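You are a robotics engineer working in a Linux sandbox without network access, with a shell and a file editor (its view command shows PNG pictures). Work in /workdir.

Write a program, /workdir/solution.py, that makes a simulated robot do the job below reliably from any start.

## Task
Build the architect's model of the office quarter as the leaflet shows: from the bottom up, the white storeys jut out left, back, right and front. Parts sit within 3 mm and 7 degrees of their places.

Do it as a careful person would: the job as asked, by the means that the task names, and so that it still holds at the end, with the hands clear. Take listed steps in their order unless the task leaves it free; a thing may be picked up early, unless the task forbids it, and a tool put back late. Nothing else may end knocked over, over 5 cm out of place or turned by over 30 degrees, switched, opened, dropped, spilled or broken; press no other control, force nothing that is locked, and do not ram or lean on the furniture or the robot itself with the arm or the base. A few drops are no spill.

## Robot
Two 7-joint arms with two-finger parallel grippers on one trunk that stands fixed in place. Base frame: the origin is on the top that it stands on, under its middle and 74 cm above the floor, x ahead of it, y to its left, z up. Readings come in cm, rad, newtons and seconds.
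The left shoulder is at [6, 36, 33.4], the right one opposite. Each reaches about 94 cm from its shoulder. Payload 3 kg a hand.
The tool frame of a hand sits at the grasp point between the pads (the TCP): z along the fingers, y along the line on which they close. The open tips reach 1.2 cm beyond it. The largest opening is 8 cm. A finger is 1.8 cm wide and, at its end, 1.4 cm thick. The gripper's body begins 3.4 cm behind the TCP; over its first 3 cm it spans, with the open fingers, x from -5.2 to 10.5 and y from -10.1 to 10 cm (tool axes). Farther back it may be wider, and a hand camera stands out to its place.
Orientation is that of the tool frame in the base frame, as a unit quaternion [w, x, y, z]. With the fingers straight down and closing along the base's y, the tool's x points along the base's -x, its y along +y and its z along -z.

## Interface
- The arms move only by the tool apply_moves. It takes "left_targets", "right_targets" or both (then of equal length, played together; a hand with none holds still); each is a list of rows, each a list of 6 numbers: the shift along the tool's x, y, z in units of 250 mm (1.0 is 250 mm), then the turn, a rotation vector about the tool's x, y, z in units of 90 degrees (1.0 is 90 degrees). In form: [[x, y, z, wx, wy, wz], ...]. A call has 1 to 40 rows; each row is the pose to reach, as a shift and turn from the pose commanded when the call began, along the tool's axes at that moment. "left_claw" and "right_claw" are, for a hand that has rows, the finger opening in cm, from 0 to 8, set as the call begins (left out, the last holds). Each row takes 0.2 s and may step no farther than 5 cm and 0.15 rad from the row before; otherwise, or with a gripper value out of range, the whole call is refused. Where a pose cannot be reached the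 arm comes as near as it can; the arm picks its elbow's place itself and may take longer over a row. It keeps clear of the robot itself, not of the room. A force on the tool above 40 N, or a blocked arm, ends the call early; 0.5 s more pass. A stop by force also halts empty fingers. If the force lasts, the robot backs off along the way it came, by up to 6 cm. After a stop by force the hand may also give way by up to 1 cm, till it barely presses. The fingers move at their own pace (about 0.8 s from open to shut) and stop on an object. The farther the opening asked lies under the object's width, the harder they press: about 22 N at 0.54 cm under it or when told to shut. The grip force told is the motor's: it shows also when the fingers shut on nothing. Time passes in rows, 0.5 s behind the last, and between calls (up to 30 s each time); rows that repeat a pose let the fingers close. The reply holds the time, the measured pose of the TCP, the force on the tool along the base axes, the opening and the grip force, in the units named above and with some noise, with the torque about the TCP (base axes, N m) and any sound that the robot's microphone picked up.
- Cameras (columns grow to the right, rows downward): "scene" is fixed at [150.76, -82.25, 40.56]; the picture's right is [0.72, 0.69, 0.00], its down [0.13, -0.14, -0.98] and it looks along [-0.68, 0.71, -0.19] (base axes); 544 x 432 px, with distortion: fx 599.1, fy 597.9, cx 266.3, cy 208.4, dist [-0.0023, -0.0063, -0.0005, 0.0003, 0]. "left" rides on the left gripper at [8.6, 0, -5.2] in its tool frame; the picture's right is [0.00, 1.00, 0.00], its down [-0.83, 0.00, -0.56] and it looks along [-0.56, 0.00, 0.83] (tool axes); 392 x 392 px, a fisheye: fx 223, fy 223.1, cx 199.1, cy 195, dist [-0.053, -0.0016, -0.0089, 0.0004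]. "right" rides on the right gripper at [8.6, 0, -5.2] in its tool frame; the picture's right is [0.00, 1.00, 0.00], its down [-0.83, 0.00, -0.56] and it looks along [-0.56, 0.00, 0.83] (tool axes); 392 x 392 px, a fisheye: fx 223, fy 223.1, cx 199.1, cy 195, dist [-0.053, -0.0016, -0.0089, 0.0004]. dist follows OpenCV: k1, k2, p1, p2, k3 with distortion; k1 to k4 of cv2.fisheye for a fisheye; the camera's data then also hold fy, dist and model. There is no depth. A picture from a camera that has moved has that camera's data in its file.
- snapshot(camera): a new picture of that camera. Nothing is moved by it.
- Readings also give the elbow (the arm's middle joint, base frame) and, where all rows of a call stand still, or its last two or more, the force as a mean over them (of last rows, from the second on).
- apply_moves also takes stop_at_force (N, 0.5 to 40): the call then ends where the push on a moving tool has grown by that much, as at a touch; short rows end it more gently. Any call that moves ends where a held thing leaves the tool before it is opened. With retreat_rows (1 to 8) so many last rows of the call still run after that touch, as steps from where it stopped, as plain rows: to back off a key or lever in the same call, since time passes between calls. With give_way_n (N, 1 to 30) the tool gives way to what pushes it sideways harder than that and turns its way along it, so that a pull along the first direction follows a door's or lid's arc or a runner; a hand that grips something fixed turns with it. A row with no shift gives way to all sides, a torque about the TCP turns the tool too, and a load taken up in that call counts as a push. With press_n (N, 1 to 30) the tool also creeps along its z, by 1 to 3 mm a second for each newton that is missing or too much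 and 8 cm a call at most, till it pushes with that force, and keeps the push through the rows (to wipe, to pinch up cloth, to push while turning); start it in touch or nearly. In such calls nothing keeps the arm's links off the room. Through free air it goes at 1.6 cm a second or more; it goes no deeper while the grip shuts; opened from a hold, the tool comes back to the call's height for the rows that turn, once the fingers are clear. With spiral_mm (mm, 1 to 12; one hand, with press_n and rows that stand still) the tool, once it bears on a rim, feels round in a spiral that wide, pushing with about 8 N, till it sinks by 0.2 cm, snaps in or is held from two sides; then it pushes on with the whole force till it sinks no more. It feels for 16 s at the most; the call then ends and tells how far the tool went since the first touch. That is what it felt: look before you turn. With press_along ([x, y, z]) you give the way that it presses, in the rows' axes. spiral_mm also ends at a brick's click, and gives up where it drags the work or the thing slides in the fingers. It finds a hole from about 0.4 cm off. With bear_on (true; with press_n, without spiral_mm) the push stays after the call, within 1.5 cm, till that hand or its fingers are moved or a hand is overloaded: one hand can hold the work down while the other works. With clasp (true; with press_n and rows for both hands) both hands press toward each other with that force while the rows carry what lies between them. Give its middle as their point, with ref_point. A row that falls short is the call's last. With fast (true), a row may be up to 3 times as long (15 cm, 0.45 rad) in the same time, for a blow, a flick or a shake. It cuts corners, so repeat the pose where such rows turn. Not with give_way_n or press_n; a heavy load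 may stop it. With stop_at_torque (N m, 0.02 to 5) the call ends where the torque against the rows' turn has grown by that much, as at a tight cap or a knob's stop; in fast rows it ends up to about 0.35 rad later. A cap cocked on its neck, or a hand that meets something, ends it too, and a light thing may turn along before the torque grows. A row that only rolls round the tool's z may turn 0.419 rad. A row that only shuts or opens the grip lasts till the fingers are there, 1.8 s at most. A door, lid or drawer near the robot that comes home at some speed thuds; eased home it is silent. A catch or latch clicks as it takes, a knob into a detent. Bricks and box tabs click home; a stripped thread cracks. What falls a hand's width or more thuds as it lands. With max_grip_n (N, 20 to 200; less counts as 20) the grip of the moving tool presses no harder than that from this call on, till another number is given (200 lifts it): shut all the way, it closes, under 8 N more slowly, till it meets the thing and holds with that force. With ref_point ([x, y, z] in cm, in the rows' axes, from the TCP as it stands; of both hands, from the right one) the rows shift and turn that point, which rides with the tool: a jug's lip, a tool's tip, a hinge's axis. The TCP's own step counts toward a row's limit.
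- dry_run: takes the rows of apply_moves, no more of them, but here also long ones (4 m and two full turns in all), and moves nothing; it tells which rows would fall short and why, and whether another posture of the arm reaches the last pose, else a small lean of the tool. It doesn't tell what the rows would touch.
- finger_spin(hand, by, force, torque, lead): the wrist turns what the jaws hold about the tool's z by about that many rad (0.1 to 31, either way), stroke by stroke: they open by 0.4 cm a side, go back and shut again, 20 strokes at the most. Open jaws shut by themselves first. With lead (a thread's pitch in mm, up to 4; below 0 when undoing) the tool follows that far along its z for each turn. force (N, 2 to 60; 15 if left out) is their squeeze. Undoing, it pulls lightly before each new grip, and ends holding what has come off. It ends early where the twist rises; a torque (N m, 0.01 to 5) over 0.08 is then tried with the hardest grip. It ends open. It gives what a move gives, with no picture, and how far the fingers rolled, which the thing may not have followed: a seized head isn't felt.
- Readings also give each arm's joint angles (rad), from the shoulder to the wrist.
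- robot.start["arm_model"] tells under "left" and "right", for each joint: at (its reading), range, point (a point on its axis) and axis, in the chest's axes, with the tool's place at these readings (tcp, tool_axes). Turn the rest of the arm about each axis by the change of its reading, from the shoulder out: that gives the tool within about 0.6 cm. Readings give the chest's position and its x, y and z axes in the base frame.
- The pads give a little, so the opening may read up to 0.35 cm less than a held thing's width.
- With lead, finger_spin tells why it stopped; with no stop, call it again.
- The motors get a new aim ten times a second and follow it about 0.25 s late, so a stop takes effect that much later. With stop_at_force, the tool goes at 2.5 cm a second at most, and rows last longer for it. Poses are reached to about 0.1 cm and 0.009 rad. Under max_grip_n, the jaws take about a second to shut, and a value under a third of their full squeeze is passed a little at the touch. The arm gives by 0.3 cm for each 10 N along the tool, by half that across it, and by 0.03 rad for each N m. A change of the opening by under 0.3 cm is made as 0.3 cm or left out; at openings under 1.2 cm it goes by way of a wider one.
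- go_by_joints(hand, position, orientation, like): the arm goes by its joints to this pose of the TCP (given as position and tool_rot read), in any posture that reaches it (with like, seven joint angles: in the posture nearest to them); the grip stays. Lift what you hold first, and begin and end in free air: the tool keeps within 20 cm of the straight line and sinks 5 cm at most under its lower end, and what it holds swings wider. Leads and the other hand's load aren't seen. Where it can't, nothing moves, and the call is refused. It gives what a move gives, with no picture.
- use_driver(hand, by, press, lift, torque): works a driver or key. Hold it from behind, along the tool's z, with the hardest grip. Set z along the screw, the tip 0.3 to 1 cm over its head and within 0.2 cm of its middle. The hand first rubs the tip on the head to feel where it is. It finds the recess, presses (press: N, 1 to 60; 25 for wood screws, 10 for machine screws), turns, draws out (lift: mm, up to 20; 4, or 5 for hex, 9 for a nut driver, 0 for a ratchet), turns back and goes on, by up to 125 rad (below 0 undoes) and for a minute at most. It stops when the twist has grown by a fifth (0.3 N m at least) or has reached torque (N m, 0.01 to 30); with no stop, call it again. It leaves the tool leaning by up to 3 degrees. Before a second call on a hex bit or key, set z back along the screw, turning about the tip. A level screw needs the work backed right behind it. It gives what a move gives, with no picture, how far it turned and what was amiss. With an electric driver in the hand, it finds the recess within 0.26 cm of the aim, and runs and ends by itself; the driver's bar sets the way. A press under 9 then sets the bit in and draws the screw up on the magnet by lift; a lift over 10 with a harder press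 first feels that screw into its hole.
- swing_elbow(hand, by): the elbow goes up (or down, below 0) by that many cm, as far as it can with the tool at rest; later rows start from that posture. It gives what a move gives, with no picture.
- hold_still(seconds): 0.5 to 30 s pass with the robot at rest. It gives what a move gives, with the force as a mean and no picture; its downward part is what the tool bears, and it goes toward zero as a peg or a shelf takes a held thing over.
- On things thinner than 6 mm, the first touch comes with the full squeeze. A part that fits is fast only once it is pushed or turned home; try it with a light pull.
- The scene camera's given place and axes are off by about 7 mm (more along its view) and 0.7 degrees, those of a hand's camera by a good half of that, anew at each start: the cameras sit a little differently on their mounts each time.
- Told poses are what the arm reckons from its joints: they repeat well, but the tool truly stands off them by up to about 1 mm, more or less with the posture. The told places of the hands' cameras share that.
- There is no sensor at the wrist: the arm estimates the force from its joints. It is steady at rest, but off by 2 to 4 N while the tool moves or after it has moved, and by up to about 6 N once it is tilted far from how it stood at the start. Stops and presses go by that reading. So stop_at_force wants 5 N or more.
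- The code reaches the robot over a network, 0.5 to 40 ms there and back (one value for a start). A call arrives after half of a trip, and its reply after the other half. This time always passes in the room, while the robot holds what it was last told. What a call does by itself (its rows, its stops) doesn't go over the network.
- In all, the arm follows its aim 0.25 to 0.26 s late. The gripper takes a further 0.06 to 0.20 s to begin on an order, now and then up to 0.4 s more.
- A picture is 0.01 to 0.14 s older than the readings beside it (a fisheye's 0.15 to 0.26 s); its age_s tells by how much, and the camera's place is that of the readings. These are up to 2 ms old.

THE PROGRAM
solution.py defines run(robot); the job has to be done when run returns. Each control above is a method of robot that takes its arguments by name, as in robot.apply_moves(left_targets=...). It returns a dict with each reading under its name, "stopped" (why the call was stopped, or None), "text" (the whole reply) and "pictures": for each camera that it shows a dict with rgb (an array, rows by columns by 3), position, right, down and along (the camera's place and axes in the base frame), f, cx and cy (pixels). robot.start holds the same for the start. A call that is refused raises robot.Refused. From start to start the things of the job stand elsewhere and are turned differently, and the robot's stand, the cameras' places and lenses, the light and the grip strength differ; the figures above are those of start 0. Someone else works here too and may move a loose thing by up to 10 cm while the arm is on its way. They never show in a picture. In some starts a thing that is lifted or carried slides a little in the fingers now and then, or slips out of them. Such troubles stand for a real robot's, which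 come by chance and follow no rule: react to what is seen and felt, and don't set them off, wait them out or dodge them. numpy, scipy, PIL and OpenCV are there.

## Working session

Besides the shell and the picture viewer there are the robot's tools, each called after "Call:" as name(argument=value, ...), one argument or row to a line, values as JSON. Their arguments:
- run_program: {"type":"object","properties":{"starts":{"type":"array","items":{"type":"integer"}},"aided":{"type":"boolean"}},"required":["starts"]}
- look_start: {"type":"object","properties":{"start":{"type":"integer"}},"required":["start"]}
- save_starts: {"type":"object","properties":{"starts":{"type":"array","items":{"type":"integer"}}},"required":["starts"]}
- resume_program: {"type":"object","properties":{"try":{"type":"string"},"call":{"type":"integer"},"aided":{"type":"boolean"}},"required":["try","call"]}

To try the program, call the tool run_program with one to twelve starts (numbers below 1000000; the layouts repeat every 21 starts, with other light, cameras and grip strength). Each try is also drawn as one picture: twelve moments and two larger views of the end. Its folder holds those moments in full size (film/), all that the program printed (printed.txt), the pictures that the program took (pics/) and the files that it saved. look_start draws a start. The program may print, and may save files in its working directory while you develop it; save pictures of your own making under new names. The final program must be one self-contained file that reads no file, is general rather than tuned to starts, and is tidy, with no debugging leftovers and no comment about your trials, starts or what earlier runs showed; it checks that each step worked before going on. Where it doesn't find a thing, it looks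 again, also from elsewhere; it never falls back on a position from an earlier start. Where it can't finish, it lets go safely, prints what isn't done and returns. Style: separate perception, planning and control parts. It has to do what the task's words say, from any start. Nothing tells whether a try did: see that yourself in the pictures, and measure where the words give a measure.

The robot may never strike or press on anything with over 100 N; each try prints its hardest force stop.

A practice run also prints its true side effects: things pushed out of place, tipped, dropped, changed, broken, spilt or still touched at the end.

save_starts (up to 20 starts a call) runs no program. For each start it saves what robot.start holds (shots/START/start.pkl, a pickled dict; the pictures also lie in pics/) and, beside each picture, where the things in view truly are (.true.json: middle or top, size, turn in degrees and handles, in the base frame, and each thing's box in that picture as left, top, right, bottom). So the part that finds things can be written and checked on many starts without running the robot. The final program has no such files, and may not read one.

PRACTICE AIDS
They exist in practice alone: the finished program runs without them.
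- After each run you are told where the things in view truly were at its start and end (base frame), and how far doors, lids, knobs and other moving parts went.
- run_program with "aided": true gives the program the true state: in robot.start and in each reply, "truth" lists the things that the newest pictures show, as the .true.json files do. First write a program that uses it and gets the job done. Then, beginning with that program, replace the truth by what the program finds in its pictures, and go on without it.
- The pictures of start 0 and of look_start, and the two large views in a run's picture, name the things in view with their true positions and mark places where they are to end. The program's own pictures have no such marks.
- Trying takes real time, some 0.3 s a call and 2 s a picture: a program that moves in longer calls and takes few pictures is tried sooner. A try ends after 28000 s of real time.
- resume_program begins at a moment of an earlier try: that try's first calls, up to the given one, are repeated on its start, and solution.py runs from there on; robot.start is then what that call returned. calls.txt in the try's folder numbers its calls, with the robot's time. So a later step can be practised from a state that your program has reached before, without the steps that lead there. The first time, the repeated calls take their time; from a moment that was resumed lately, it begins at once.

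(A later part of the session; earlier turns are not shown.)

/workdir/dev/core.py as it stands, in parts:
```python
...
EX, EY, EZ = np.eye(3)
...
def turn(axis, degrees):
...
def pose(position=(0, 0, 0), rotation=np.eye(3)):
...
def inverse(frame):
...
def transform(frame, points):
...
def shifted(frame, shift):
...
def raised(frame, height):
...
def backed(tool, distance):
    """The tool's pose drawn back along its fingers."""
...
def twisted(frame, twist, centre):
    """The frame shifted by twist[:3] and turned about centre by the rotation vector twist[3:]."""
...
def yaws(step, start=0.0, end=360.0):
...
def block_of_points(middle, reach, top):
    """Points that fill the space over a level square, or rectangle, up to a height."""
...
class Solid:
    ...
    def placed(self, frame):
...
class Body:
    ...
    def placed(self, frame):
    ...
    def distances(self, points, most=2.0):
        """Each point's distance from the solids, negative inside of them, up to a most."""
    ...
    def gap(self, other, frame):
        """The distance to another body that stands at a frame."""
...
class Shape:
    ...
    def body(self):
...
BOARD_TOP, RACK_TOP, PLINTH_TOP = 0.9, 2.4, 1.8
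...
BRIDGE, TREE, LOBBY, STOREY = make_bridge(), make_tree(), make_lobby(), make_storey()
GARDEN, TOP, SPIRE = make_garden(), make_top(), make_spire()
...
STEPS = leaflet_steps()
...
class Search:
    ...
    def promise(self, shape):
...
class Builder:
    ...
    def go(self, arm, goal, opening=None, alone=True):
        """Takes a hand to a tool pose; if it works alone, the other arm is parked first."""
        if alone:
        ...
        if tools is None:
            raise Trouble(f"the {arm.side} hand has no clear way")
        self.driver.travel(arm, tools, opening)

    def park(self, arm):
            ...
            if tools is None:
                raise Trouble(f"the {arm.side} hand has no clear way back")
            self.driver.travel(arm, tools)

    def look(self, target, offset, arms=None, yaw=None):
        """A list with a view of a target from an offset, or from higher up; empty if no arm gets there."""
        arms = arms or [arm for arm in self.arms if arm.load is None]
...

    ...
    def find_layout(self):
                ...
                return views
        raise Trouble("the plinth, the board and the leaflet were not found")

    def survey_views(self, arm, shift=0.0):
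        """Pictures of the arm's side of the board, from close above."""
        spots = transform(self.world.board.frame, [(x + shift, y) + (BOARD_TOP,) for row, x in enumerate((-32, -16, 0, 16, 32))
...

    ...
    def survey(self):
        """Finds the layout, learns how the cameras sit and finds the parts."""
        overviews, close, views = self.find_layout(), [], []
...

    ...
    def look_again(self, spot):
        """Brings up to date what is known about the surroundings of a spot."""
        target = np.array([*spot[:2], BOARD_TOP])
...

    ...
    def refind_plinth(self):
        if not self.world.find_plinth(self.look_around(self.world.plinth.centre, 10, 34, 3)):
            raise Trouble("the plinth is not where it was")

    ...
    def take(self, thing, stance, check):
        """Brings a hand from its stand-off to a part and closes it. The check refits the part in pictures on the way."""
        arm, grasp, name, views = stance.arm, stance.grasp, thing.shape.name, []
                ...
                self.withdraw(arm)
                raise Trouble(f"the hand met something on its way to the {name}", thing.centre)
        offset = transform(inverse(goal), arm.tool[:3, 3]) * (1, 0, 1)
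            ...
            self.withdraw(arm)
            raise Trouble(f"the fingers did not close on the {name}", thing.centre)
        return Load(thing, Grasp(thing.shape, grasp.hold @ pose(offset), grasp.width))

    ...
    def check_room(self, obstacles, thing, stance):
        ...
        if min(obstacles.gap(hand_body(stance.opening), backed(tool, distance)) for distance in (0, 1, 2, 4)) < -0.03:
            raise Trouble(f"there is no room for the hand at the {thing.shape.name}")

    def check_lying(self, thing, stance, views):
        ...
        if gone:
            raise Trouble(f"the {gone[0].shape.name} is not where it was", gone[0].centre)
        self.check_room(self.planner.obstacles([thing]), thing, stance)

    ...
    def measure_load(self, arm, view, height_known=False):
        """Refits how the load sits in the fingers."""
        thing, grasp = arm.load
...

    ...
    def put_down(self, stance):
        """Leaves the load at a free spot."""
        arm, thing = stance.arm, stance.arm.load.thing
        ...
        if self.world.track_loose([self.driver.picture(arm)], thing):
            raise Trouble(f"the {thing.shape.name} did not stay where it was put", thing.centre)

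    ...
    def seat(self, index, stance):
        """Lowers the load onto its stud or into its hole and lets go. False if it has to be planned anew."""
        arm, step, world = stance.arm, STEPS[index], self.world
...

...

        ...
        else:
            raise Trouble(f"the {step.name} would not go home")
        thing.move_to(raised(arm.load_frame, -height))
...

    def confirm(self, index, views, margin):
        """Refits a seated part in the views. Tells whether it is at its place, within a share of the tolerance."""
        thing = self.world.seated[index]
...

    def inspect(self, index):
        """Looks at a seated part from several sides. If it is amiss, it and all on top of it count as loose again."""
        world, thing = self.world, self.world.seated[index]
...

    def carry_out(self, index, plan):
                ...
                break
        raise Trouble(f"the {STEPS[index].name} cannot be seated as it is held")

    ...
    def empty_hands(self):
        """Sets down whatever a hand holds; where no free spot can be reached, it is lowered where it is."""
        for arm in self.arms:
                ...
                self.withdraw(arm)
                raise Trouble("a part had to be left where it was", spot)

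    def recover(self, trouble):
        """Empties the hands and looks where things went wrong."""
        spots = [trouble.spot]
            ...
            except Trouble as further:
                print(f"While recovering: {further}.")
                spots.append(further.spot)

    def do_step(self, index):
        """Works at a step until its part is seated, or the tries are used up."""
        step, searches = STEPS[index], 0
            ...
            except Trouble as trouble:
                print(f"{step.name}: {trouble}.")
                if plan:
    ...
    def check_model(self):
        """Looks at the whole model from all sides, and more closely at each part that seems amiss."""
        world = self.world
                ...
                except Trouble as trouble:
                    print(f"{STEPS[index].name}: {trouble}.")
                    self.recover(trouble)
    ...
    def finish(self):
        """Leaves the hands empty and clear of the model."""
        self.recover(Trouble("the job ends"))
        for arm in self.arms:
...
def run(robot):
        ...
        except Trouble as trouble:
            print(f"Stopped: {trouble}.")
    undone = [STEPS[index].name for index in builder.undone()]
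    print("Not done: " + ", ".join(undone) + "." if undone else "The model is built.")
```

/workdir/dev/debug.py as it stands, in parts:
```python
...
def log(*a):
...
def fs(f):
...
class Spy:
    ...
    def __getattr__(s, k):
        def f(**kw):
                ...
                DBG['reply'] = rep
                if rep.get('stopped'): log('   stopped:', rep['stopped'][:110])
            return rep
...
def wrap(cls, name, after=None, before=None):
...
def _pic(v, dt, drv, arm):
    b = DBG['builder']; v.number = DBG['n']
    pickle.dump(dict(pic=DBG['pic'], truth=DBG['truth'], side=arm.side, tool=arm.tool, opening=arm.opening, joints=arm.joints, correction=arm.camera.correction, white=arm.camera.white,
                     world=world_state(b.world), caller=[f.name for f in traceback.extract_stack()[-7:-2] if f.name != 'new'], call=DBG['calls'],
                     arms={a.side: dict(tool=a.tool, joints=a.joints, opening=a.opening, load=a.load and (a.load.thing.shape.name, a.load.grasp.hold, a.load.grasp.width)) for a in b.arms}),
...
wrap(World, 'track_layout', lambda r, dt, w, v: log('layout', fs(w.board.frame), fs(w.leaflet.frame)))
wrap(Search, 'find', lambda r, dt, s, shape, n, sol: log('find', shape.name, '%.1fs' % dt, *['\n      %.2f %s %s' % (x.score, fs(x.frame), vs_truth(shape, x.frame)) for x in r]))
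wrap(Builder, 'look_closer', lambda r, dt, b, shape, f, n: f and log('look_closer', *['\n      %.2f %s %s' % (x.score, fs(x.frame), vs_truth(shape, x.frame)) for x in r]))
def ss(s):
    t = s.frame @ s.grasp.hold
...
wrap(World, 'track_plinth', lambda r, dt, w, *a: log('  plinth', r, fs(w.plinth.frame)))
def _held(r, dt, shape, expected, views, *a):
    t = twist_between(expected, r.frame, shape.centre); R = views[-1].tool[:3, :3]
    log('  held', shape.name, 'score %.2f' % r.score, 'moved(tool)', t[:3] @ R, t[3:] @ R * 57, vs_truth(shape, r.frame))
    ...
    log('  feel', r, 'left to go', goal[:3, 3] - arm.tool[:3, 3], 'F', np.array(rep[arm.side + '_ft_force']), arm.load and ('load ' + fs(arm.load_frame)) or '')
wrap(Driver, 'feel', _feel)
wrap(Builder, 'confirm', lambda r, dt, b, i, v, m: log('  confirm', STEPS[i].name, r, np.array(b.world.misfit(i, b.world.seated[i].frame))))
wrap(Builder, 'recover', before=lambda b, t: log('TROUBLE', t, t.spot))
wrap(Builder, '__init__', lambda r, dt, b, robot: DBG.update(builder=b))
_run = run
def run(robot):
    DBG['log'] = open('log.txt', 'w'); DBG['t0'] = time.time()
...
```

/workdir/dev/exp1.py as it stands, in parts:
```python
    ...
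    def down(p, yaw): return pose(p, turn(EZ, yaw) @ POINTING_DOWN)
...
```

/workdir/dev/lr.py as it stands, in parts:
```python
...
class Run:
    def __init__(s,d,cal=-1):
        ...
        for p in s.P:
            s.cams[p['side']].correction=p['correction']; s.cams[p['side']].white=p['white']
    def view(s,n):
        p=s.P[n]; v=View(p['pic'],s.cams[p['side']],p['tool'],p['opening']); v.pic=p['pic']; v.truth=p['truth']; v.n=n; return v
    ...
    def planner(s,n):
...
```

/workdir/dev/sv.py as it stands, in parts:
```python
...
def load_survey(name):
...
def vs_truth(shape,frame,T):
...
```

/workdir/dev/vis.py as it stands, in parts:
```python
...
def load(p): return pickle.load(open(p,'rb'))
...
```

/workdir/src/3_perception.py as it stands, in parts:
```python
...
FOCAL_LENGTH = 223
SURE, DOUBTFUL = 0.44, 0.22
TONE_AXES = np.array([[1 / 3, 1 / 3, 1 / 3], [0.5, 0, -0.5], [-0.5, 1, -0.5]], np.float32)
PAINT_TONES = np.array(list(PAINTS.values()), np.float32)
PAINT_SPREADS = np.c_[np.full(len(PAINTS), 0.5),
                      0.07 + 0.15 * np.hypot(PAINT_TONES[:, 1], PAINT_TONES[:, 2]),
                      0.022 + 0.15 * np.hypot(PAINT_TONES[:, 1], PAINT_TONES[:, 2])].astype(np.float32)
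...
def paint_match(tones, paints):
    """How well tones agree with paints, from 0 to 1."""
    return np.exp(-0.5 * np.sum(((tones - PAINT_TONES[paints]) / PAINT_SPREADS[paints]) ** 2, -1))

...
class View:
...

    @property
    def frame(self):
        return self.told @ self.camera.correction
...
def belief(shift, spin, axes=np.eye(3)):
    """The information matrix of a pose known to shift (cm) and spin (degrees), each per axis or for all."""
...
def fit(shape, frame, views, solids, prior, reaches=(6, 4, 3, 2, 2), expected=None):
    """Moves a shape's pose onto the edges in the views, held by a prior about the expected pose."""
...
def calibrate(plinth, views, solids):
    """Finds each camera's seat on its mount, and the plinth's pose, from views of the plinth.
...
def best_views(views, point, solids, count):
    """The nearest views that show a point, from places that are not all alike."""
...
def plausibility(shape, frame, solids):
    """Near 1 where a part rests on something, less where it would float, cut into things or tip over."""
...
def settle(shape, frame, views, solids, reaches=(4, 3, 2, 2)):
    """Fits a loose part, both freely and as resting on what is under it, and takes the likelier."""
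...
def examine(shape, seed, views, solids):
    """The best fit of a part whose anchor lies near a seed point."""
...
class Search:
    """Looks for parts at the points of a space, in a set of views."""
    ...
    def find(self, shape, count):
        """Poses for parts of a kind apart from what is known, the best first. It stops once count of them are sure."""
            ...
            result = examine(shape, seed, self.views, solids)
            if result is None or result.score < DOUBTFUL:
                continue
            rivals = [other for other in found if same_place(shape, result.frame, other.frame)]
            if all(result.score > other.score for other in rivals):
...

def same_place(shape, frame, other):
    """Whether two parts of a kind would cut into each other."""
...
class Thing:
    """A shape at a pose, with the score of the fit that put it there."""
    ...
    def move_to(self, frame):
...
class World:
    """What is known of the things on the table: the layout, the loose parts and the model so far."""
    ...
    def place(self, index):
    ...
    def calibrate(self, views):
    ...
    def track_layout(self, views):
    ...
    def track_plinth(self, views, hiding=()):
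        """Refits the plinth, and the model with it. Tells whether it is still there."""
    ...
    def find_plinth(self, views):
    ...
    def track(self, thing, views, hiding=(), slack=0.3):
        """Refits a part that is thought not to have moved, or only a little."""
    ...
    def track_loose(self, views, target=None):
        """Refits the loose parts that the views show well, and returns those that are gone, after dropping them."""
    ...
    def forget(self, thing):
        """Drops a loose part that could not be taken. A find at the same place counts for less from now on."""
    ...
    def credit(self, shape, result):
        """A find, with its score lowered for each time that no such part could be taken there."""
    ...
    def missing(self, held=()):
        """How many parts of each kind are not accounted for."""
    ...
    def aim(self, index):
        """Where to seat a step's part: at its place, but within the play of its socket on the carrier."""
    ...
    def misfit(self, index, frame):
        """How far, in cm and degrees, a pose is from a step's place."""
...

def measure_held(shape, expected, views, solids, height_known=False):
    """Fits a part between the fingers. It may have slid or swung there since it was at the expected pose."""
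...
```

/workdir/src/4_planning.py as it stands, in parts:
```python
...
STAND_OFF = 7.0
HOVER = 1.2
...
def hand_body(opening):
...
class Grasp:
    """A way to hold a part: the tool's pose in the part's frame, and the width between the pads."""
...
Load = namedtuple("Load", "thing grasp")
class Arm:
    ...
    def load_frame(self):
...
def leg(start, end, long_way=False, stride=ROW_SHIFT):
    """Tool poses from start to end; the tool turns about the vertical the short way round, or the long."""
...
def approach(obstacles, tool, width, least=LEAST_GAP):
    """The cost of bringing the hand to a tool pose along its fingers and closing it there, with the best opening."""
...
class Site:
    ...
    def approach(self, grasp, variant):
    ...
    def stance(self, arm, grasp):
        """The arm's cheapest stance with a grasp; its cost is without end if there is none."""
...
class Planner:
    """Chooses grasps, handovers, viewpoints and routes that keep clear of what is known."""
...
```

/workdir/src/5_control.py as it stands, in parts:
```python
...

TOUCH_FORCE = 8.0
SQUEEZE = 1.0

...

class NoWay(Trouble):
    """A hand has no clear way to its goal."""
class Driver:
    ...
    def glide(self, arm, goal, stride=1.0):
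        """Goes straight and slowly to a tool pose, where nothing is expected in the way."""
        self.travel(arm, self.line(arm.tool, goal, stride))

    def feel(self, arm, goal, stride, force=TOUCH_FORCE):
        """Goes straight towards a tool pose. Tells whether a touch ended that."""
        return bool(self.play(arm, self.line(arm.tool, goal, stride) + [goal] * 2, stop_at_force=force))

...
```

View /tmp/a.png

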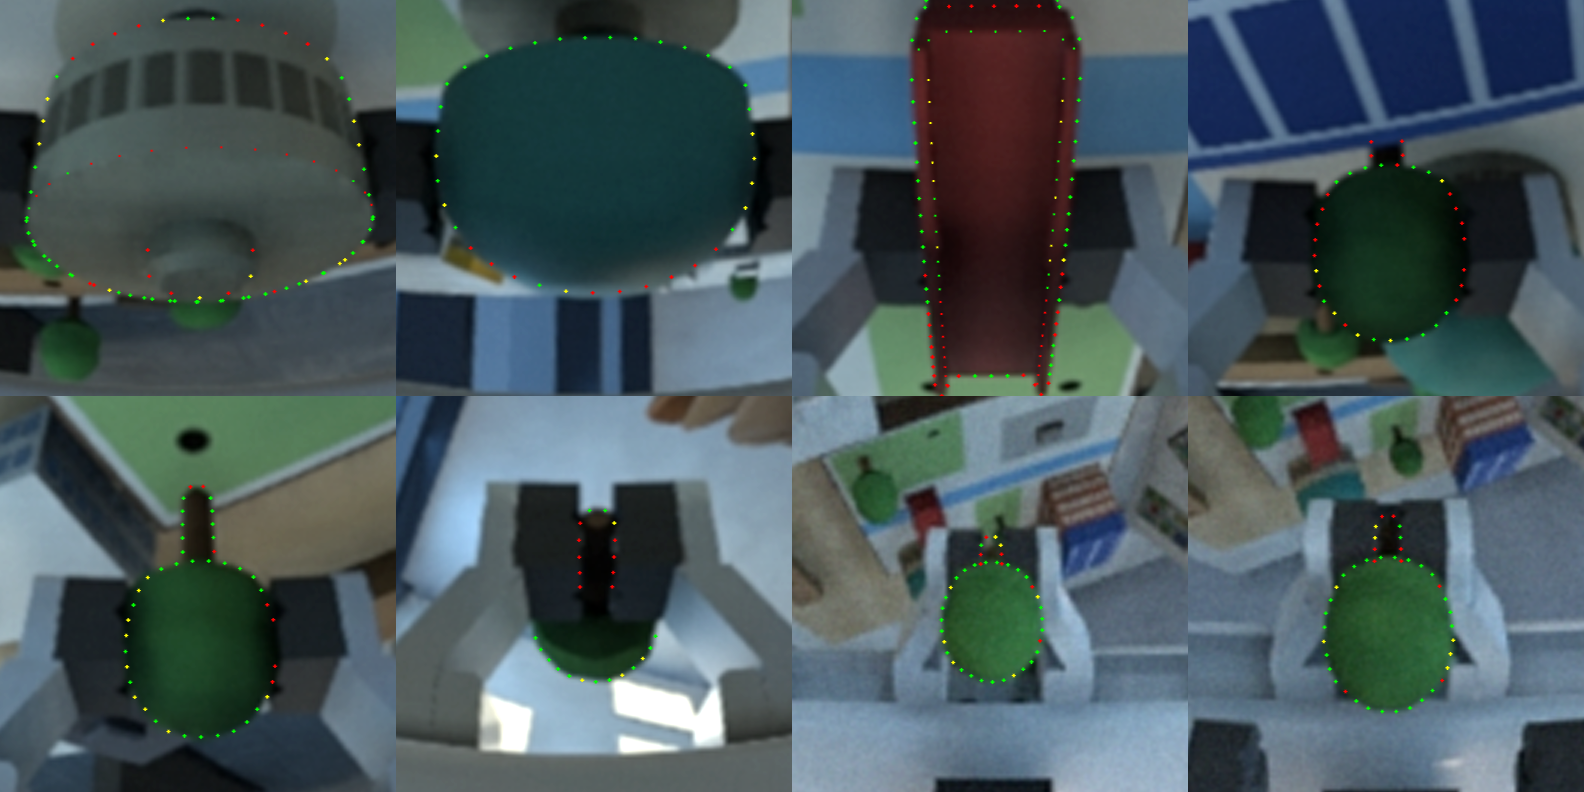

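```bash
cd /workdir && python3 - <<'E'
p='src/3_perception.py'; s=open(p).read()
def rep(a,b):
    global s
    assert s.count(a)==1,(s.count(a),a); s=s.replace(a,b)
rep('''    """How well tones agree with paints, from 0 to 1."""
    return np.exp(-0.5 * np.sum(((tones - PAINT_TONES[paints]) / PAINT_SPREADS[paints]) ** 2, -1))''',
'''    """How well tones agree with paints, from 0 to 1. Being darker counts less, as shade does that."""
    errors = (tones - PAINT_TONES[paints]) / PAINT_SPREADS[paints]
    errors[..., 0] = np.maximum(errors[..., 0], 0.65 * errors[..., 0])
    return np.exp(-0.5 * np.sum(errors ** 2, -1))''')
s=s[:s.index("def measure_held")]+'''def measure_held(shape, expected, view, solids, height_known=False):
    """Fits a part between the fingers. It may have slid or swung there since it was at the expected pose."""
    axes, height = view.tool[:3, :3], belief((9, 9, 0.02 if height_known else 9), 90)
    tilt = 4 if shape.is_peg else 1.5
    best = fit(shape, expected, [view], solids, belief((0.15, 0.05, 0.08), (tilt, tilt + 1, tilt), axes) + height, (5, 3, 2, 2))
    loose = belief((0.4, 0.06, 0.4), (tilt, 12, tilt), axes) + height
    small = itertools.product([0], [0] if height_known else (0, 0.4, 0.8), (0, -12, 12))
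    large = itertools.product((0, -0.8, 0.8, -1.6, 1.6), (0, 0.7), (0, -25, 25, -50, 50))
    for slips, gain in ((small, 1.15), (large, 1.5)):
        starts = [twisted(expected, np.r_[aside * axes[:, 0] - drop * EZ, np.radians(swing) * axes[:, 1]], view.tool[:3, 3])
                  for aside, drop, swing in slips]
        slid = max((fit(shape, start, [view], solids, loose, (7, 4, 3, 2, 2)) for start in starts), key=lambda result: result.score)
        if slid.score > max(gain * best.score, 0.7 * DOUBTFUL):
            best = slid
        if best.score > DOUBTFUL:
            break
    return best
'''
rep("SURE, DOUBTFUL = 0.44, 0.22","SURE, LIKELY, DOUBTFUL = 0.45, 0.36, 0.22")
open(p,'w').write(s)
E
cat > src/6_job.py <<'E'
# ======================================================================================
# The job
# ======================================================================================

WORK_MIDDLE = (52.0, 10.0)
OVERVIEW_HEIGHT = 42.0
PLACE_TOLERANCE, TURN_TOLERANCE = 0.3, 7.0
TRIES_PER_STEP = 12
SEAT_OFFSETS = [(0, 0)] * 3 + [(radius * np.cos(angle), radius * np.sin(angle))
                               for radius, count in ((0.2, 6), (0.4, 8)) for angle in np.arange(count) * 2 * np.pi / count]


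class Scout:
    """Takes the hands about and keeps the picture of the world up to date."""

    def __init__(self, robot):
        self.driver, self.world = Driver(robot), World()
        self.arms = self.driver.arms
        self.planner = Planner(self.world, self.arms)

    def go(self, arm, goal, opening=None, alone=True):
        """Takes a hand to a tool pose; if it works alone, the other arm is parked first."""
        if alone:
            self.park(self.planner.other(arm))
        widest = None if opening is None else max(opening, arm.opening)
        tools = None if arm.sag > 0.8 and not arm.load else self.planner.route(arm, goal, widest)
        if tools is None:
            self.park(arm)
            tools = self.planner.route(arm, goal, widest)
        if tools is None:
            raise NoWay(f"the {arm.side} hand has no clear way")
        self.driver.travel(arm, tools, opening)

    def park(self, arm):
        if not arm.is_parked:
            tools = self.planner.route(arm, arm.parking)
            if tools is None:
                raise NoWay(f"the {arm.side} hand has no clear way back")
            self.driver.travel(arm, tools)
        if arm.sag > 0.3:
            self.driver.raise_elbow(arm)

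    def look(self, target, offset, arms=None, yaw=None):
        """A list with a view of a target from an offset, or from higher up; empty if no arm gets there."""
        arms = arms or [arm for arm in self.arms if arm.load is None]
        for rise in (0, 4, 9, 15):
            for arm, tool in self.planner.viewpoints(arms, target + offset + rise * EZ, target, yaw)[:2]:
                with contextlib.suppress(NoWay):
                    self.go(arm, tool, 8.0)
                    return [self.driver.picture(arm)]
        return []

    def look_around(self, target, distance, height, count=4, start=45):
        return [view for rotation in yaws(360 / count, start, start + 359)
                for view in self.look(target, rotation @ (distance, 0, height))]

    def find_layout(self):
        for arm in self.arms:
            self.driver.travel(arm, leg(arm.tool, raised(arm.tool, max(0, arm.parking[2, 3] + 2 - arm.tool[2, 3]))), 8.0)
        for shift in ((0, 0), (-8, 0), (0, -14), (0, 14)):
            middle = np.add(WORK_MIDDLE, shift)
            views = [view for arm in self.arms
                     for view in self.look(np.array([middle[0] + 5, middle[1] + 10 * arm.outward, 0]), (-9, 0, OVERVIEW_HEIGHT), [arm], 0)]
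            if views and self.world.find_layout(views, middle):
                return views
        raise Trouble("the plinth, the board and the leaflet were not found")

    def survey_views(self, arm, shift=0.0):
        """Pictures of the arm's side of the board, from close above."""
        spots = transform(self.world.board.frame, [(x + shift, y) + (BOARD_TOP,) for row, x in enumerate((-32, -16, 0, 16, 32))
                                                   for y in (11, -3, -16)[::(-1) ** row]])
        ours = [spot for spot in spots if (spot[1] > self.world.board.centre[1] - 8) == (arm.outward > 0)]
        ours.sort(key=lambda spot: round(arm.outward * (spot[1] - self.world.board.centre[1]) / 16))
        return [view for spot in ours for view in self.look(spot, (-4.5, 0, 22), [arm], 0)]

    def board_space(self, top=5.0):
        return transform(self.world.board.frame, block_of_points((0, 0), (48, 26), top))

    def survey(self):
        """Finds the layout, learns how the cameras sit and finds the parts."""
        overviews, close, views = self.find_layout(), [], []
        for arm in self.arms[::-1]:
            for yaw in (80, 0, -90, -170):
                yaw *= arm.outward
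                close += self.look(self.world.plinth.centre, turn(EZ, yaw) @ (-8, 0, 22), [arm], yaw)
            views += self.survey_views(arm)
        self.world.calibrate(overviews + close)
        self.world.track_layout(overviews + views)
        self.search(views + close, self.board_space())

    def search(self, views, points):
        """Looks for the missing parts at the points; where a find is not beyond doubt, it looks again from near by."""
        world, search = self.world, Search(self.world, views, points)
        for shape, count in world.missing([arm.load.thing for arm in self.arms if arm.load]).items():
            found = search.find(shape, count)
            sure = [result for result in found if beyond_doubt(shape, result)][:count]
            world.loose += [Thing(shape, result.frame, result.score) for result in sure]
            self.look_closer(shape, [result for result in found if not beyond_doubt(shape, result)], count - len(sure))

    def look_closer(self, shape, found, count):
        """Looks at some doubtful finds from near by and takes in the best of them, up to a count."""
        world, unlikely = self.world, []
        for result in found[:count + 3]:
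            centre = transform(result.frame, shape.anchor)
            if count == 0 or world.leaflet.body.distances(centre[None])[0] < 1.0:
                continue
            views, solids = self.look_around(centre, 10, 13, 3), world.solids()
            fits = [settle(shape, result.frame, views, solids), examine(shape, centre, views, solids)]
            best = world.credit(shape, max((other for other in fits if other), key=lambda other: other.score))
            if best.score > LIKELY:
                world.loose.append(Thing(shape, best.frame, best.score))
                count -= 1
            elif best.score > DOUBTFUL:
                unlikely.append(best)
        for result in sorted(unlikely, key=lambda result: -result.score):
            if count and plausibility(shape, result.frame, world.solids()) > 0.5:
                world.loose.append(Thing(shape, result.frame, result.score))
                count -= 1

    def look_again(self, spot):
        """Brings up to date what is known about the surroundings of a spot."""
        target = np.array([*spot[:2], BOARD_TOP])
        self.review(self.look_around(target, 9, 21), block_of_points(target, 16, 6))

    def look_everywhere(self, attempt):
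        views = [view for arm in self.arms for view in self.survey_views(arm, (7, -7, 0)[attempt % 3])]
        self.review(views, self.board_space(5.0 + 5 * (attempt > 0)))

    def review(self, views, points):
        world = self.world
        over_plinth = [view for view in views if np.linalg.norm((view.eye - world.plinth.centre)[:2]) < 20]
        if over_plinth and not world.track_plinth(over_plinth):
            self.refind_plinth()
        world.track_loose(views)
        self.search(views, points)

    def refind_plinth(self):
        if not self.world.find_plinth(self.look_around(self.world.plinth.centre, 10, 34, 3)):
            raise Trouble("the plinth is not where it was")


class Handler(Scout):
    """Picks parts up, passes them from hand to hand and sets them down."""

    @contextlib.contextmanager
    def trying(self, stance):
        """Makes the planner shy of a stance in which something goes wrong."""
        try:
            yield
        except Trouble as trouble:
            if not isinstance(trouble, Moved):
                self.planner.note_failure(stance)
            raise

    def withdraw(self, arm):
        self.driver.travel(arm, leg(arm.commanded, backed(arm.commanded, STAND_OFF), stride=2.0))

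    def take(self, thing, stance, check):
        """Brings a hand from its stand-off to a part and closes it. The check refits the part in pictures on the way."""
        arm, grasp, name, views = stance.arm, stance.grasp, thing.shape.name, []
        for distance in (3.0, 0.0) if thing.shape.is_peg else (0.0,):
            views.append(self.driver.picture(arm))
            check(thing, stance, views)
            goal = thing.frame @ grasp.hold
            self.driver.glide(arm, backed(goal, (goal[:3, 3] - arm.tool[:3, 3]) @ goal[:3, 2]))
            self.driver.feel(arm, backed(goal, distance), 0.5)
            if np.linalg.norm(backed(goal, distance)[:3, 3] - arm.tool[:3, 3]) > 0.3:
                self.withdraw(arm)
                raise Missed(f"the hand met something on its way to the {name}", thing.centre)
        offset = transform(inverse(goal), arm.tool[:3, 3]) * (1, 0, 1)
        if not self.driver.close_on(arm, grasp.width):
            self.driver.release(arm, stance.opening)
            self.withdraw(arm)
            raise Missed(f"the fingers did not close on the {name}", thing.centre)
        return Load(thing, Grasp(thing.shape, grasp.hold @ pose(offset), grasp.width))

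    def check_room(self, obstacles, thing, stance):
        tool = thing.frame @ stance.grasp.hold
        if min(obstacles.gap(hand_body(stance.opening), backed(tool, distance)) for distance in (0, 1, 2, 4)) < -0.05:
            raise Trouble(f"there is no room for the hand at the {thing.shape.name}")

    def check_lying(self, thing, stance, views):
        gone = self.world.track_loose(views, thing)
        if gone:
            raise Moved(f"the {gone[0].shape.name} is not where it was", gone[0].centre)
        self.check_room(self.planner.obstacles([thing]), thing, stance)

    def check_offered(self, thing, stance, views):
        giver = self.planner.other(stance.arm)
        hand = giver.load.grasp.hand.placed(giver.tool)
        result = fit(thing.shape, thing.frame, views, hand.solids, belief(0.15, 2), expected=giver.load_frame)
        if result.score > DOUBTFUL:
            thing.move_to(result.frame)
        self.check_room(hand, thing, stance)

    def pick(self, thing, stance):
        arm = stance.arm
        thing.move_to(stance.frame)
        self.go(arm, backed(stance.frame @ stance.grasp.hold, STAND_OFF), stance.opening)
        try:
            arm.load = self.take(thing, stance, self.check_lying)
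        except Missed:
            self.world.forget(thing)
            raise
        self.world.loose.remove(thing)
        self.driver.travel(arm, leg(arm.commanded, raised(arm.commanded, 3.5), stride=1.2))

    def measure_load(self, arm, view, height_known=False):
        """Refits how the load sits in the fingers."""
        result = measure_held(arm.load.thing.shape, arm.load_frame, view, self.world.solids(), height_known)
        arm.hold_at(result.frame if result.score > DOUBTFUL / 2 else arm.load_frame)

    def hand_over(self, give, take):
        giver, taker, thing = give.arm, take.arm, give.arm.load.thing
        self.go(giver, give.frame @ giver.load.grasp.hold)
        self.measure_load(giver, self.driver.picture(giver))
        giver.hold_at(thing.frame @ inverse(give.frame) @ take.frame)
        self.go(taker, backed(thing.frame @ take.grasp.hold, STAND_OFF), take.opening, alone=False)
        taker.load = self.take(thing, take, self.check_offered)
        self.driver.release(giver, give.opening)
        self.withdraw(giver)

    def put_down(self, stance):
        """Leaves the load at a free spot."""
        arm, thing = stance.arm, stance.arm.load.thing
        self.go(arm, raised(stance.frame, 3) @ arm.load.grasp.hold)
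        self.measure_load(arm, self.driver.picture(arm))
        self.driver.glide(arm, raised(stance.frame, 2.5) @ arm.load.grasp.hold)
        self.driver.feel(arm, raised(stance.frame, -0.3) @ arm.load.grasp.hold, 0.3)
        thing.move_to(arm.load_frame)
        self.driver.release(arm, stance.opening)
        self.world.loose.append(thing)
        self.withdraw(arm)
        if self.world.track_loose([self.driver.picture(arm)], thing):
            raise Moved(f"the {thing.shape.name} did not stay where it was put", thing.centre)

    def empty_hands(self):
        """Sets down whatever a hand holds; where no free spot can be reached, it is lowered where it is."""
        for arm in self.arms:
            if arm.load:
                plan = self.planner.plan_set_down(arm.load.thing, arm.holding)
                if plan:
                    with self.trying(plan.drop):
                        self.put_down(plan.drop)
                    continue
                self.driver.feel(arm, raised(arm.tool, -arm.load_frame[2, 3]), 0.5)
                spot = arm.load_frame[:3, 3]
                self.driver.release(arm, arm.opening + 1.0)
                self.withdraw(arm)
                raise Trouble("a part had to be left where it was", spot)

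    def recover(self, trouble):
        """Empties the hands and looks where things went wrong."""
        spots = [trouble.spot]
        for _ in range(4):
            try:
                self.empty_hands()
                while spots:
                    spot = spots.pop()
                    if spot is not None:
                        self.look_again(spot)
                return
            except Trouble as further:
                print(f"While recovering: {further}.")
                spots.append(further.spot)


class Builder(Handler):
    """Builds the model step by step, checking each."""

    def sight_seat(self, arm, index, height_known):
        """Measures the load, the plinth and the carrier in one picture. False if the plinth has been moved."""
        world, view = self.world, self.driver.picture(arm)
        self.measure_load(arm, view, height_known)
        hiding = arm.load.thing.body.solids
        if not world.track_plinth([view], hiding):
            self.park(arm)
            self.refind_plinth()
            return False
        if STEPS[index].carrier is not None:
            carrier = world.seated[STEPS[index].carrier]
            result = world.track(carrier, [view], hiding, 0.1)
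            if result.score > DOUBTFUL:
                carrier.move_to(result.frame)
        return True

    def lower(self, arm, index, goal, feeling_round):
        """Lowers the load to a touch, and presses it home if it has entered. Returns how high it stays."""
        def height():
            return arm.load_frame[2, 3] - self.world.aim(index)[2, 3]

        depth = STEPS[index].depth
        self.driver.feel(arm, goal, 0.15)
        if abs(height() - depth) < 0.22:
            arm.hold_at(raised(arm.load_frame, depth - height()))
        if feeling_round and height() > depth - 0.4:
            self.driver.feel_round(arm, TOUCH_FORCE)
        if 0.12 < height() < depth - 0.3:
            self.driver.feel(arm, raised(arm.tool, -height() - 0.7), 0.1, PRESS_FORCE)
        return height()

    def stands_home(self, arm, index):
        """Whether a picture shows that the held peg stands in its hole."""
        view = self.driver.picture(arm)
        self.world.track_plinth([view], arm.load.thing.shape.body.placed(arm.load_frame).solids)
        self.measure_load(arm, view)
        distance, angle = self.world.misfit(index, arm.load_frame)
        return distance < 0.6 and angle < 14

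    def seat(self, index, stance):
        """Lowers the load onto its stud or into its hole and lets go. False if it has to be planned anew."""
        arm, step, world = stance.arm, STEPS[index], self.world
        thing, variant, touched = arm.load.thing, inverse(world.aim(index)) @ stance.frame, False

        def tool_at(height, offset=(0, 0)):
            return shifted(world.aim(index), (*offset, height)) @ variant @ arm.load.grasp.hold

        self.go(arm, tool_at(step.depth + HOVER))
        for attempt, offset in enumerate(SEAT_OFFSETS):
            if (attempt < 3 or step.shape.is_peg) and not self.sight_seat(arm, index, touched):
                return False
            opening = approach(self.planner.obstacles(), tool_at(0), stance.grasp.width, -0.05)[1]
            if opening is None:
                return False
            self.driver.glide(arm, tool_at(max(step.depth + 0.3, arm.load_frame[2, 3] - world.aim(index)[2, 3] - 0.4), offset), 0.4)
            height = self.lower(arm, index, tool_at(-0.3, offset), step.shape is TREE and attempt in (1, 2))
            if height < 0.25 and (not step.shape.is_peg or self.stands_home(arm, index)):
                thing.move_to(raised(arm.load_frame, world.aim(index)[2, 3] - arm.load_frame[2, 3]))
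                self.driver.release(arm, opening)
                world.seated[index] = thing
                self.withdraw(arm)
                return True
            touched = abs(height - step.depth) < 0.05
            self.driver.glide(arm, raised(arm.tool, max(step.depth - height, 0) + 0.5), 0.3)
        raise Trouble(f"the {step.name} would not go home")

    def confirm(self, index, views, margin):
        """Refits a seated part in the views. Tells whether it is at its place, within a share of the tolerance."""
        thing = self.world.seated[index]
        result = self.world.track(thing, views)
        if result.score > DOUBTFUL:
            thing.move_to(result.frame)
        return result.score > DOUBTFUL and self.in_place(index, result.frame, margin)

    def in_place(self, index, frame, margin):
        distance, angle = self.world.misfit(index, frame)
        return distance < margin * PLACE_TOLERANCE and angle < margin * TURN_TOLERANCE

    def inspect(self, index):
        """Looks at a seated part from several sides. If it is amiss, it and all on top of it count as loose again."""
        world, thing = self.world, self.world.seated[index]
        views = self.look_around(thing.centre, 12, 11, 3)
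        if not world.track_plinth(views):
            self.refind_plinth()
        if self.confirm(index, views, 0.9):
            return
        solids = world.solids(thing)
        right = fit(thing.shape, world.place(index), views, solids, belief(0.08, 1.5))
        other = examine(thing.shape, transform(thing.frame, thing.shape.anchor), views, solids)
        if self.in_place(index, right.frame, 1) and right.score > max(DOUBTFUL / 2, 0.9 * other.score if other else 0):
            thing.move_to(right.frame)
            return
        name, spot = thing.shape.name, thing.centre
        while index in world.seated:
            thing = world.seated.pop(index)
            result = examine(thing.shape, transform(thing.frame, thing.shape.anchor), views, world.solids())
            if result and result.score > DOUBTFUL:
                world.loose.append(Thing(thing.shape, result.frame, result.score))
            index = next((above for above, step in enumerate(STEPS) if step.carrier == index), None)
        raise Moved(f"the {name} does not sit right", spot)

    def carry_out(self, index, plan):
        with self.trying(plan.pick):
            self.pick(plan.thing, plan.pick)
        if not plan.seats:
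            with self.trying(plan.drop):
                self.put_down(plan.drop)
            return
        for _ in range(4):
            arm, seated = plan.drop.arm, False
            with contextlib.suppress(NoWay), self.trying(plan.drop):
                if plan.meeting:
                    self.hand_over(*plan.meeting)
                seated = self.seat(index, plan.drop)
            if seated:
                view = self.driver.picture(arm)
                if not (self.world.track_plinth([view]) and self.confirm(index, [view], 0.75)):
                    self.inspect(index)
                return
            holder = next(arm for arm in self.arms if arm.load)
            plan = self.planner.plan_seating(index, [plan.thing], held=holder.holding)
            if plan is None:
                break
        raise Trouble(f"the {STEPS[index].name} cannot be seated as it is held")

    def look_for(self, shape, attempt):
        """Looks anew at the known parts of a kind and, failing those, over the whole table."""
        known = [thing for thing in self.world.loose if thing.shape is shape]
        for thing in known:
            self.world.loose.remove(thing)
            self.look_again(thing.centre)
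        if attempt or not known:
            self.look_everywhere(attempt)

    def do_step(self, index):
        """Works at a step until its part is seated, or the tries are used up."""
        step, searches = STEPS[index], 0
        for _ in range(TRIES_PER_STEP):
            if index in self.world.seated or searches > 3 or step.carrier not in (None, *self.world.seated):
                return
            try:
                plan = self.planner.plan_step(index)
                if plan:
                    self.carry_out(index, plan)
                else:
                    searches += 1
                    if searches <= 3:
                        self.look_for(step.shape, searches - 1)
            except Trouble as trouble:
                print(f"{step.name}: {trouble}.")
                self.recover(trouble)

    def check_model(self):
        """Looks at the whole model from all sides, and more closely at each part that seems amiss."""
        world = self.world
        views = self.look_around(world.plinth.centre + 5 * EZ, 19, 20)
        world.track_plinth(views)
        for index in sorted(world.seated):
            thing = world.seated.get(index)
            if thing and not self.confirm(index, best_views(views, thing.centre + EZ, [], 4) or views, 0.9):
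                try:
                    self.inspect(index)
                except Trouble as trouble:
                    print(f"{STEPS[index].name}: {trouble}.")
                    self.recover(trouble)

    def undone(self):
        return [index for index in range(len(STEPS)) if index not in self.world.seated]

    def build(self):
        self.survey()
        for _ in range(3):
            for index in self.undone():
                self.do_step(index)
                if index not in self.world.seated:
                    return
            self.check_model()
            if not self.undone():
                return

    def finish(self):
        """Leaves the hands empty and clear of the model."""
        self.recover(Trouble("the job ends"))
        for arm in self.arms:
            self.park(arm)


def run(robot):
    builder = Builder(robot)
    for phase in (builder.build, builder.finish):
        try:
            phase()
        except Trouble as trouble:
            print(f"Stopped: {trouble}.")
    undone = [STEPS[index].name for index in builder.undone()]
    print("Not done: " + ", ".join(undone) + "." if undone else "The model is built.")
E
python3 - <<'E'
def edit(p,*pairs):
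    s=open(p).read()
    for a,b in pairs:
        assert s.count(a)==1,(s.count(a),a); s=s.replace(a,b)
    open(p,'w').write(s)
edit('/workdir/src/5_control.py',('TOUCH_FORCE = 8.0\n','TOUCH_FORCE, PRESS_FORCE = 8.0, 20.0\n'),
('class NoWay(Trouble):','class Missed(Trouble):\n    """A hand did not get hold of a part."""\n\n\nclass NoWay(Trouble):'),
("self.travel(arm, self.line(arm.tool, goal, stride))","self.travel(arm, self.line(arm.commanded, goal, stride))"),
("self.line(arm.tool, goal, stride) + [goal] * 2","self.line(arm.commanded, goal, stride) + [goal] * 2"))
edit('/workdir/src/4_planning.py',('''    @property
    def holding(self):''','''    def hold_at(self, frame):
        """Notes that the load is at a frame now."""
        thing, grasp = self.load
        self.load = Load(thing, Grasp(thing.shape, inverse(frame) @ self.tool, grasp.width))
        thing.move_to(frame)

    @property
    def holding(self):'''))
edit('/workdir/src/3_perception.py',('''            if result is None or result.score < DOUBTFUL:
                continue
            rivals''','''            result = result and self.world.credit(shape, result)
            if result is None or result.score < DOUBTFUL:
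                continue
            rivals'''),
('''def same_place(''','''def beyond_doubt(shape, result):
    """Whether a find needs no closer look. The slant of a round part is hard to tell from afar."""
    if shape.is_round:
        return shape is not SPIRE and result.score > SURE + 0.1
    return result.score > SURE


def same_place('''))
edit('/workdir/dev/debug.py',
("correction=arm.camera.correction, white=arm.camera.white,","correction=arm.camera.correction, white=arm.camera.white, cams={a.side: (a.camera.correction, a.camera.white) for a in b.arms},"),
("lambda r, dt, s, shape, n, sol:","lambda r, dt, s, shape, n:"),
("wrap(Builder, 'look_closer', lambda r, dt, b, shape, f, n: f and log('look_closer', *['\\n      %.2f %s %s' % (x.score, fs(x.frame), vs_truth(shape, x.frame)) for x in r]))",
 "wrap(Builder, 'look_closer', lambda r, dt, b, shape, f, n: f and n and log('look_closer', *['\\n      %.2f %s %s' % (x.score, fs(x.frame), vs_truth(shape, x.frame)) for x in b.world.loose if x.shape is shape]))"),
("def _held(r, dt, shape, expected, views, *a):","def _held(r, dt, shape, expected, view, *a):"),("R = views[-1].tool","R = view.tool"),
("rep['stopped'][:110])","rep['stopped'][:60], '..', rep['stopped'][-90:])"),
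("wrap(Driver, 'feel', _feel)","wrap(Driver, 'feel', _feel)\nwrap(Builder, 'lower', lambda r, dt, b, arm, i, g, f: log('  lower %.2f' % r, 'spiral' * f))\nwrap(Builder, 'stands_home', lambda r, dt, b, arm, i: log('  stands_home', r, np.array(b.world.misfit(i, arm.load_frame))))\nwrap(Driver, 'raise_elbow', lambda r, dt, d, arm: log('  elbow', arm.side, arm.joints))\nwrap(Builder, 'inspect', before=lambda b, i: log('INSPECT', STEPS[i].name))\nwrap(Builder, 'check_model', before=lambda b: log('==== check_model'))"),
("extract_stack()[-7:-2]","extract_stack()[-12:-2]"))
edit('/workdir/dev/lr.py',("s.cams[p['side']].white=p['white']","s.cams[p['side']].white=p['white']\n            for k,(c,w) in p.get('cams',{}).items(): s.cams[k].correction,s.cams[k].white=c,w"))
E
bash dev/build.sh
cd dev; export OMP_NUM_THREADS=1; (python3 sv.py 009_start10 009_start0 009_start1 008_start0 008_start7 > /tmp/o1 2>&1 &  python3 sv.py 008_start8 008_start10 008_start15 008_start16 > /tmp/o2 2>&1; wait); cat /tmp/o1 /tmp/o2 | cut -c1-170
```

```text
009_start10 23 views 29s
   tower top 3s: 0.43 ok
   tree 4s: 0.67 at [70.3 18.3  2.5] lean 0; 0.64 at [69.4  6.5  2. ] lean 89; 0.61 ok; 0.53 at [67.8 23.   2.5] lean 113
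   storey 10s: 0.50 ok; 0.49 ok; 0.48 ok; 0.46 ok
009_start0 23 views 25s
   tower top 4s: 0.39 ok
   tree 8s: 0.72 ok; 0.65 at [70.  11.5  2.5] lean 0; 0.51 at [61.5 12.8  2. ] lean 88
009_start1 23 views 20s
   tree 6s: 0.61 at [47.5 28.6  2.1] lean 90; 0.60 at [70.3 27.   2.5] lean 0; 0.55 ok; 0.49 at [62.5 23.3  2.4] lean 104
008_start0 25 views 24s
   tower top 4s: 0.41 ok
   tree 5s: 0.71 ok; 0.68 at [70.  11.5  2.5] lean 0; 0.54 at [70.9 15.7  1.1] lean 89; 0.47 at [61.5 12.8  2.1] lean 88
008_start7 25 views 33s
   dome 1s: 0.52 OFF 0.39 lean 0/16
   tree 5s: 0.63 at [51.5 34.2  2. ] lean 89; 0.62 at [61.4 24.4  2.1] lean 91; 0.61 at [63.1  7.4  2.3] lean 98; 0.49 ok
   spire 13s: 0.41 ok; 0.35 at [ 30.4 -10.9   2.3] lean 68; 0.33 at [70.2 23.2  1. ] lean 107
008_start8 25 views 38s
   wing floor 12s: 0.48 ok; 0.41 ok
   tree 5s: 0.57 at [64.4 51.8  2.5] lean 0; 0.54 at [57.8 34.6  2.1] lean 89; 0.54 at [57.7  5.4  2. ] lean 90; 0.50 ok
   spire 8s: 0.42 ok; 0.28 at [64.6 48.7  0.7] lean 91; 0.27 at [32.3 41.4  1.6] lean 93
008_start10 25 views 23s
   tower top 5s: 0.43 ok
   tree 4s: 0.68 at [70.3 18.3  2.5] lean 0; 0.66 at [69.4  6.5  2. ] lean 89; 0.53 OFF 0.21 lean 98/90; 0.52 at [67.8 23.   2.6] lean 113
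008_start15 25 views 20s
   tree 5s: 0.64 at [59.9 33.2  2. ] lean 89; 0.60 at [65.  16.4  3.8] lean 0; 0.59 at [65.6  5.4  3.8] lean 0; 0.46 ok
008_start16 25 views 25s
   tower top 4s: 0.39 ok
   tree 3s: 0.69 at [69.5 10.5  2.5] lean 0; 0.66 at [69.6 23.3  2.5] lean 0; 0.54 ok; 0.51 at [62.2 -5.4  2.1] lean 89
```

```bash
cd /workdir/dev; cat > t_x.py <<'E'
from sv import *
V,T,W=load_survey('009_start0'); sol=W.solids()
S=Search(W,V,transform(W.board.frame,block_of_points((0,0),(48,26),5))); p=S.promise(TREE); pts=S.points; print(p.max())
for s in sol: p[s.distance(pts)<.3]=0
near=np.linalg.norm(pts-(70.9,15.7,1.1),axis=1)<2.5
for k in range(60):
    i=p.argmax()
    if near[i]:
        r=examine(TREE,pts[i],V,sol); print(k,pts[i].round(1),round(p[i],3),r and (round(r.score,2),vs_truth(TREE,r.frame,T)),[v.n for v in best_views(V,pts[i]+EZ,sol,4)])
    p[np.abs(pts-pts[i]).max(1)<1.6]=0
E
OMP_NUM_THREADS=1 python3 t_x.py
```

```text
0.5150724760387191
3 [71.5 16.8  1. ] 0.466 None [18, 19, 17, 6]
6 [70.8 16.8  2.7] 0.401 None [18, 19, 17, 6]
27 [70.8 14.6  2.7] 0.07 None [18, 19, 6, 17]
28 [70.8 14.6  0.9] 0.068 None [18, 19, 6, 17]
```

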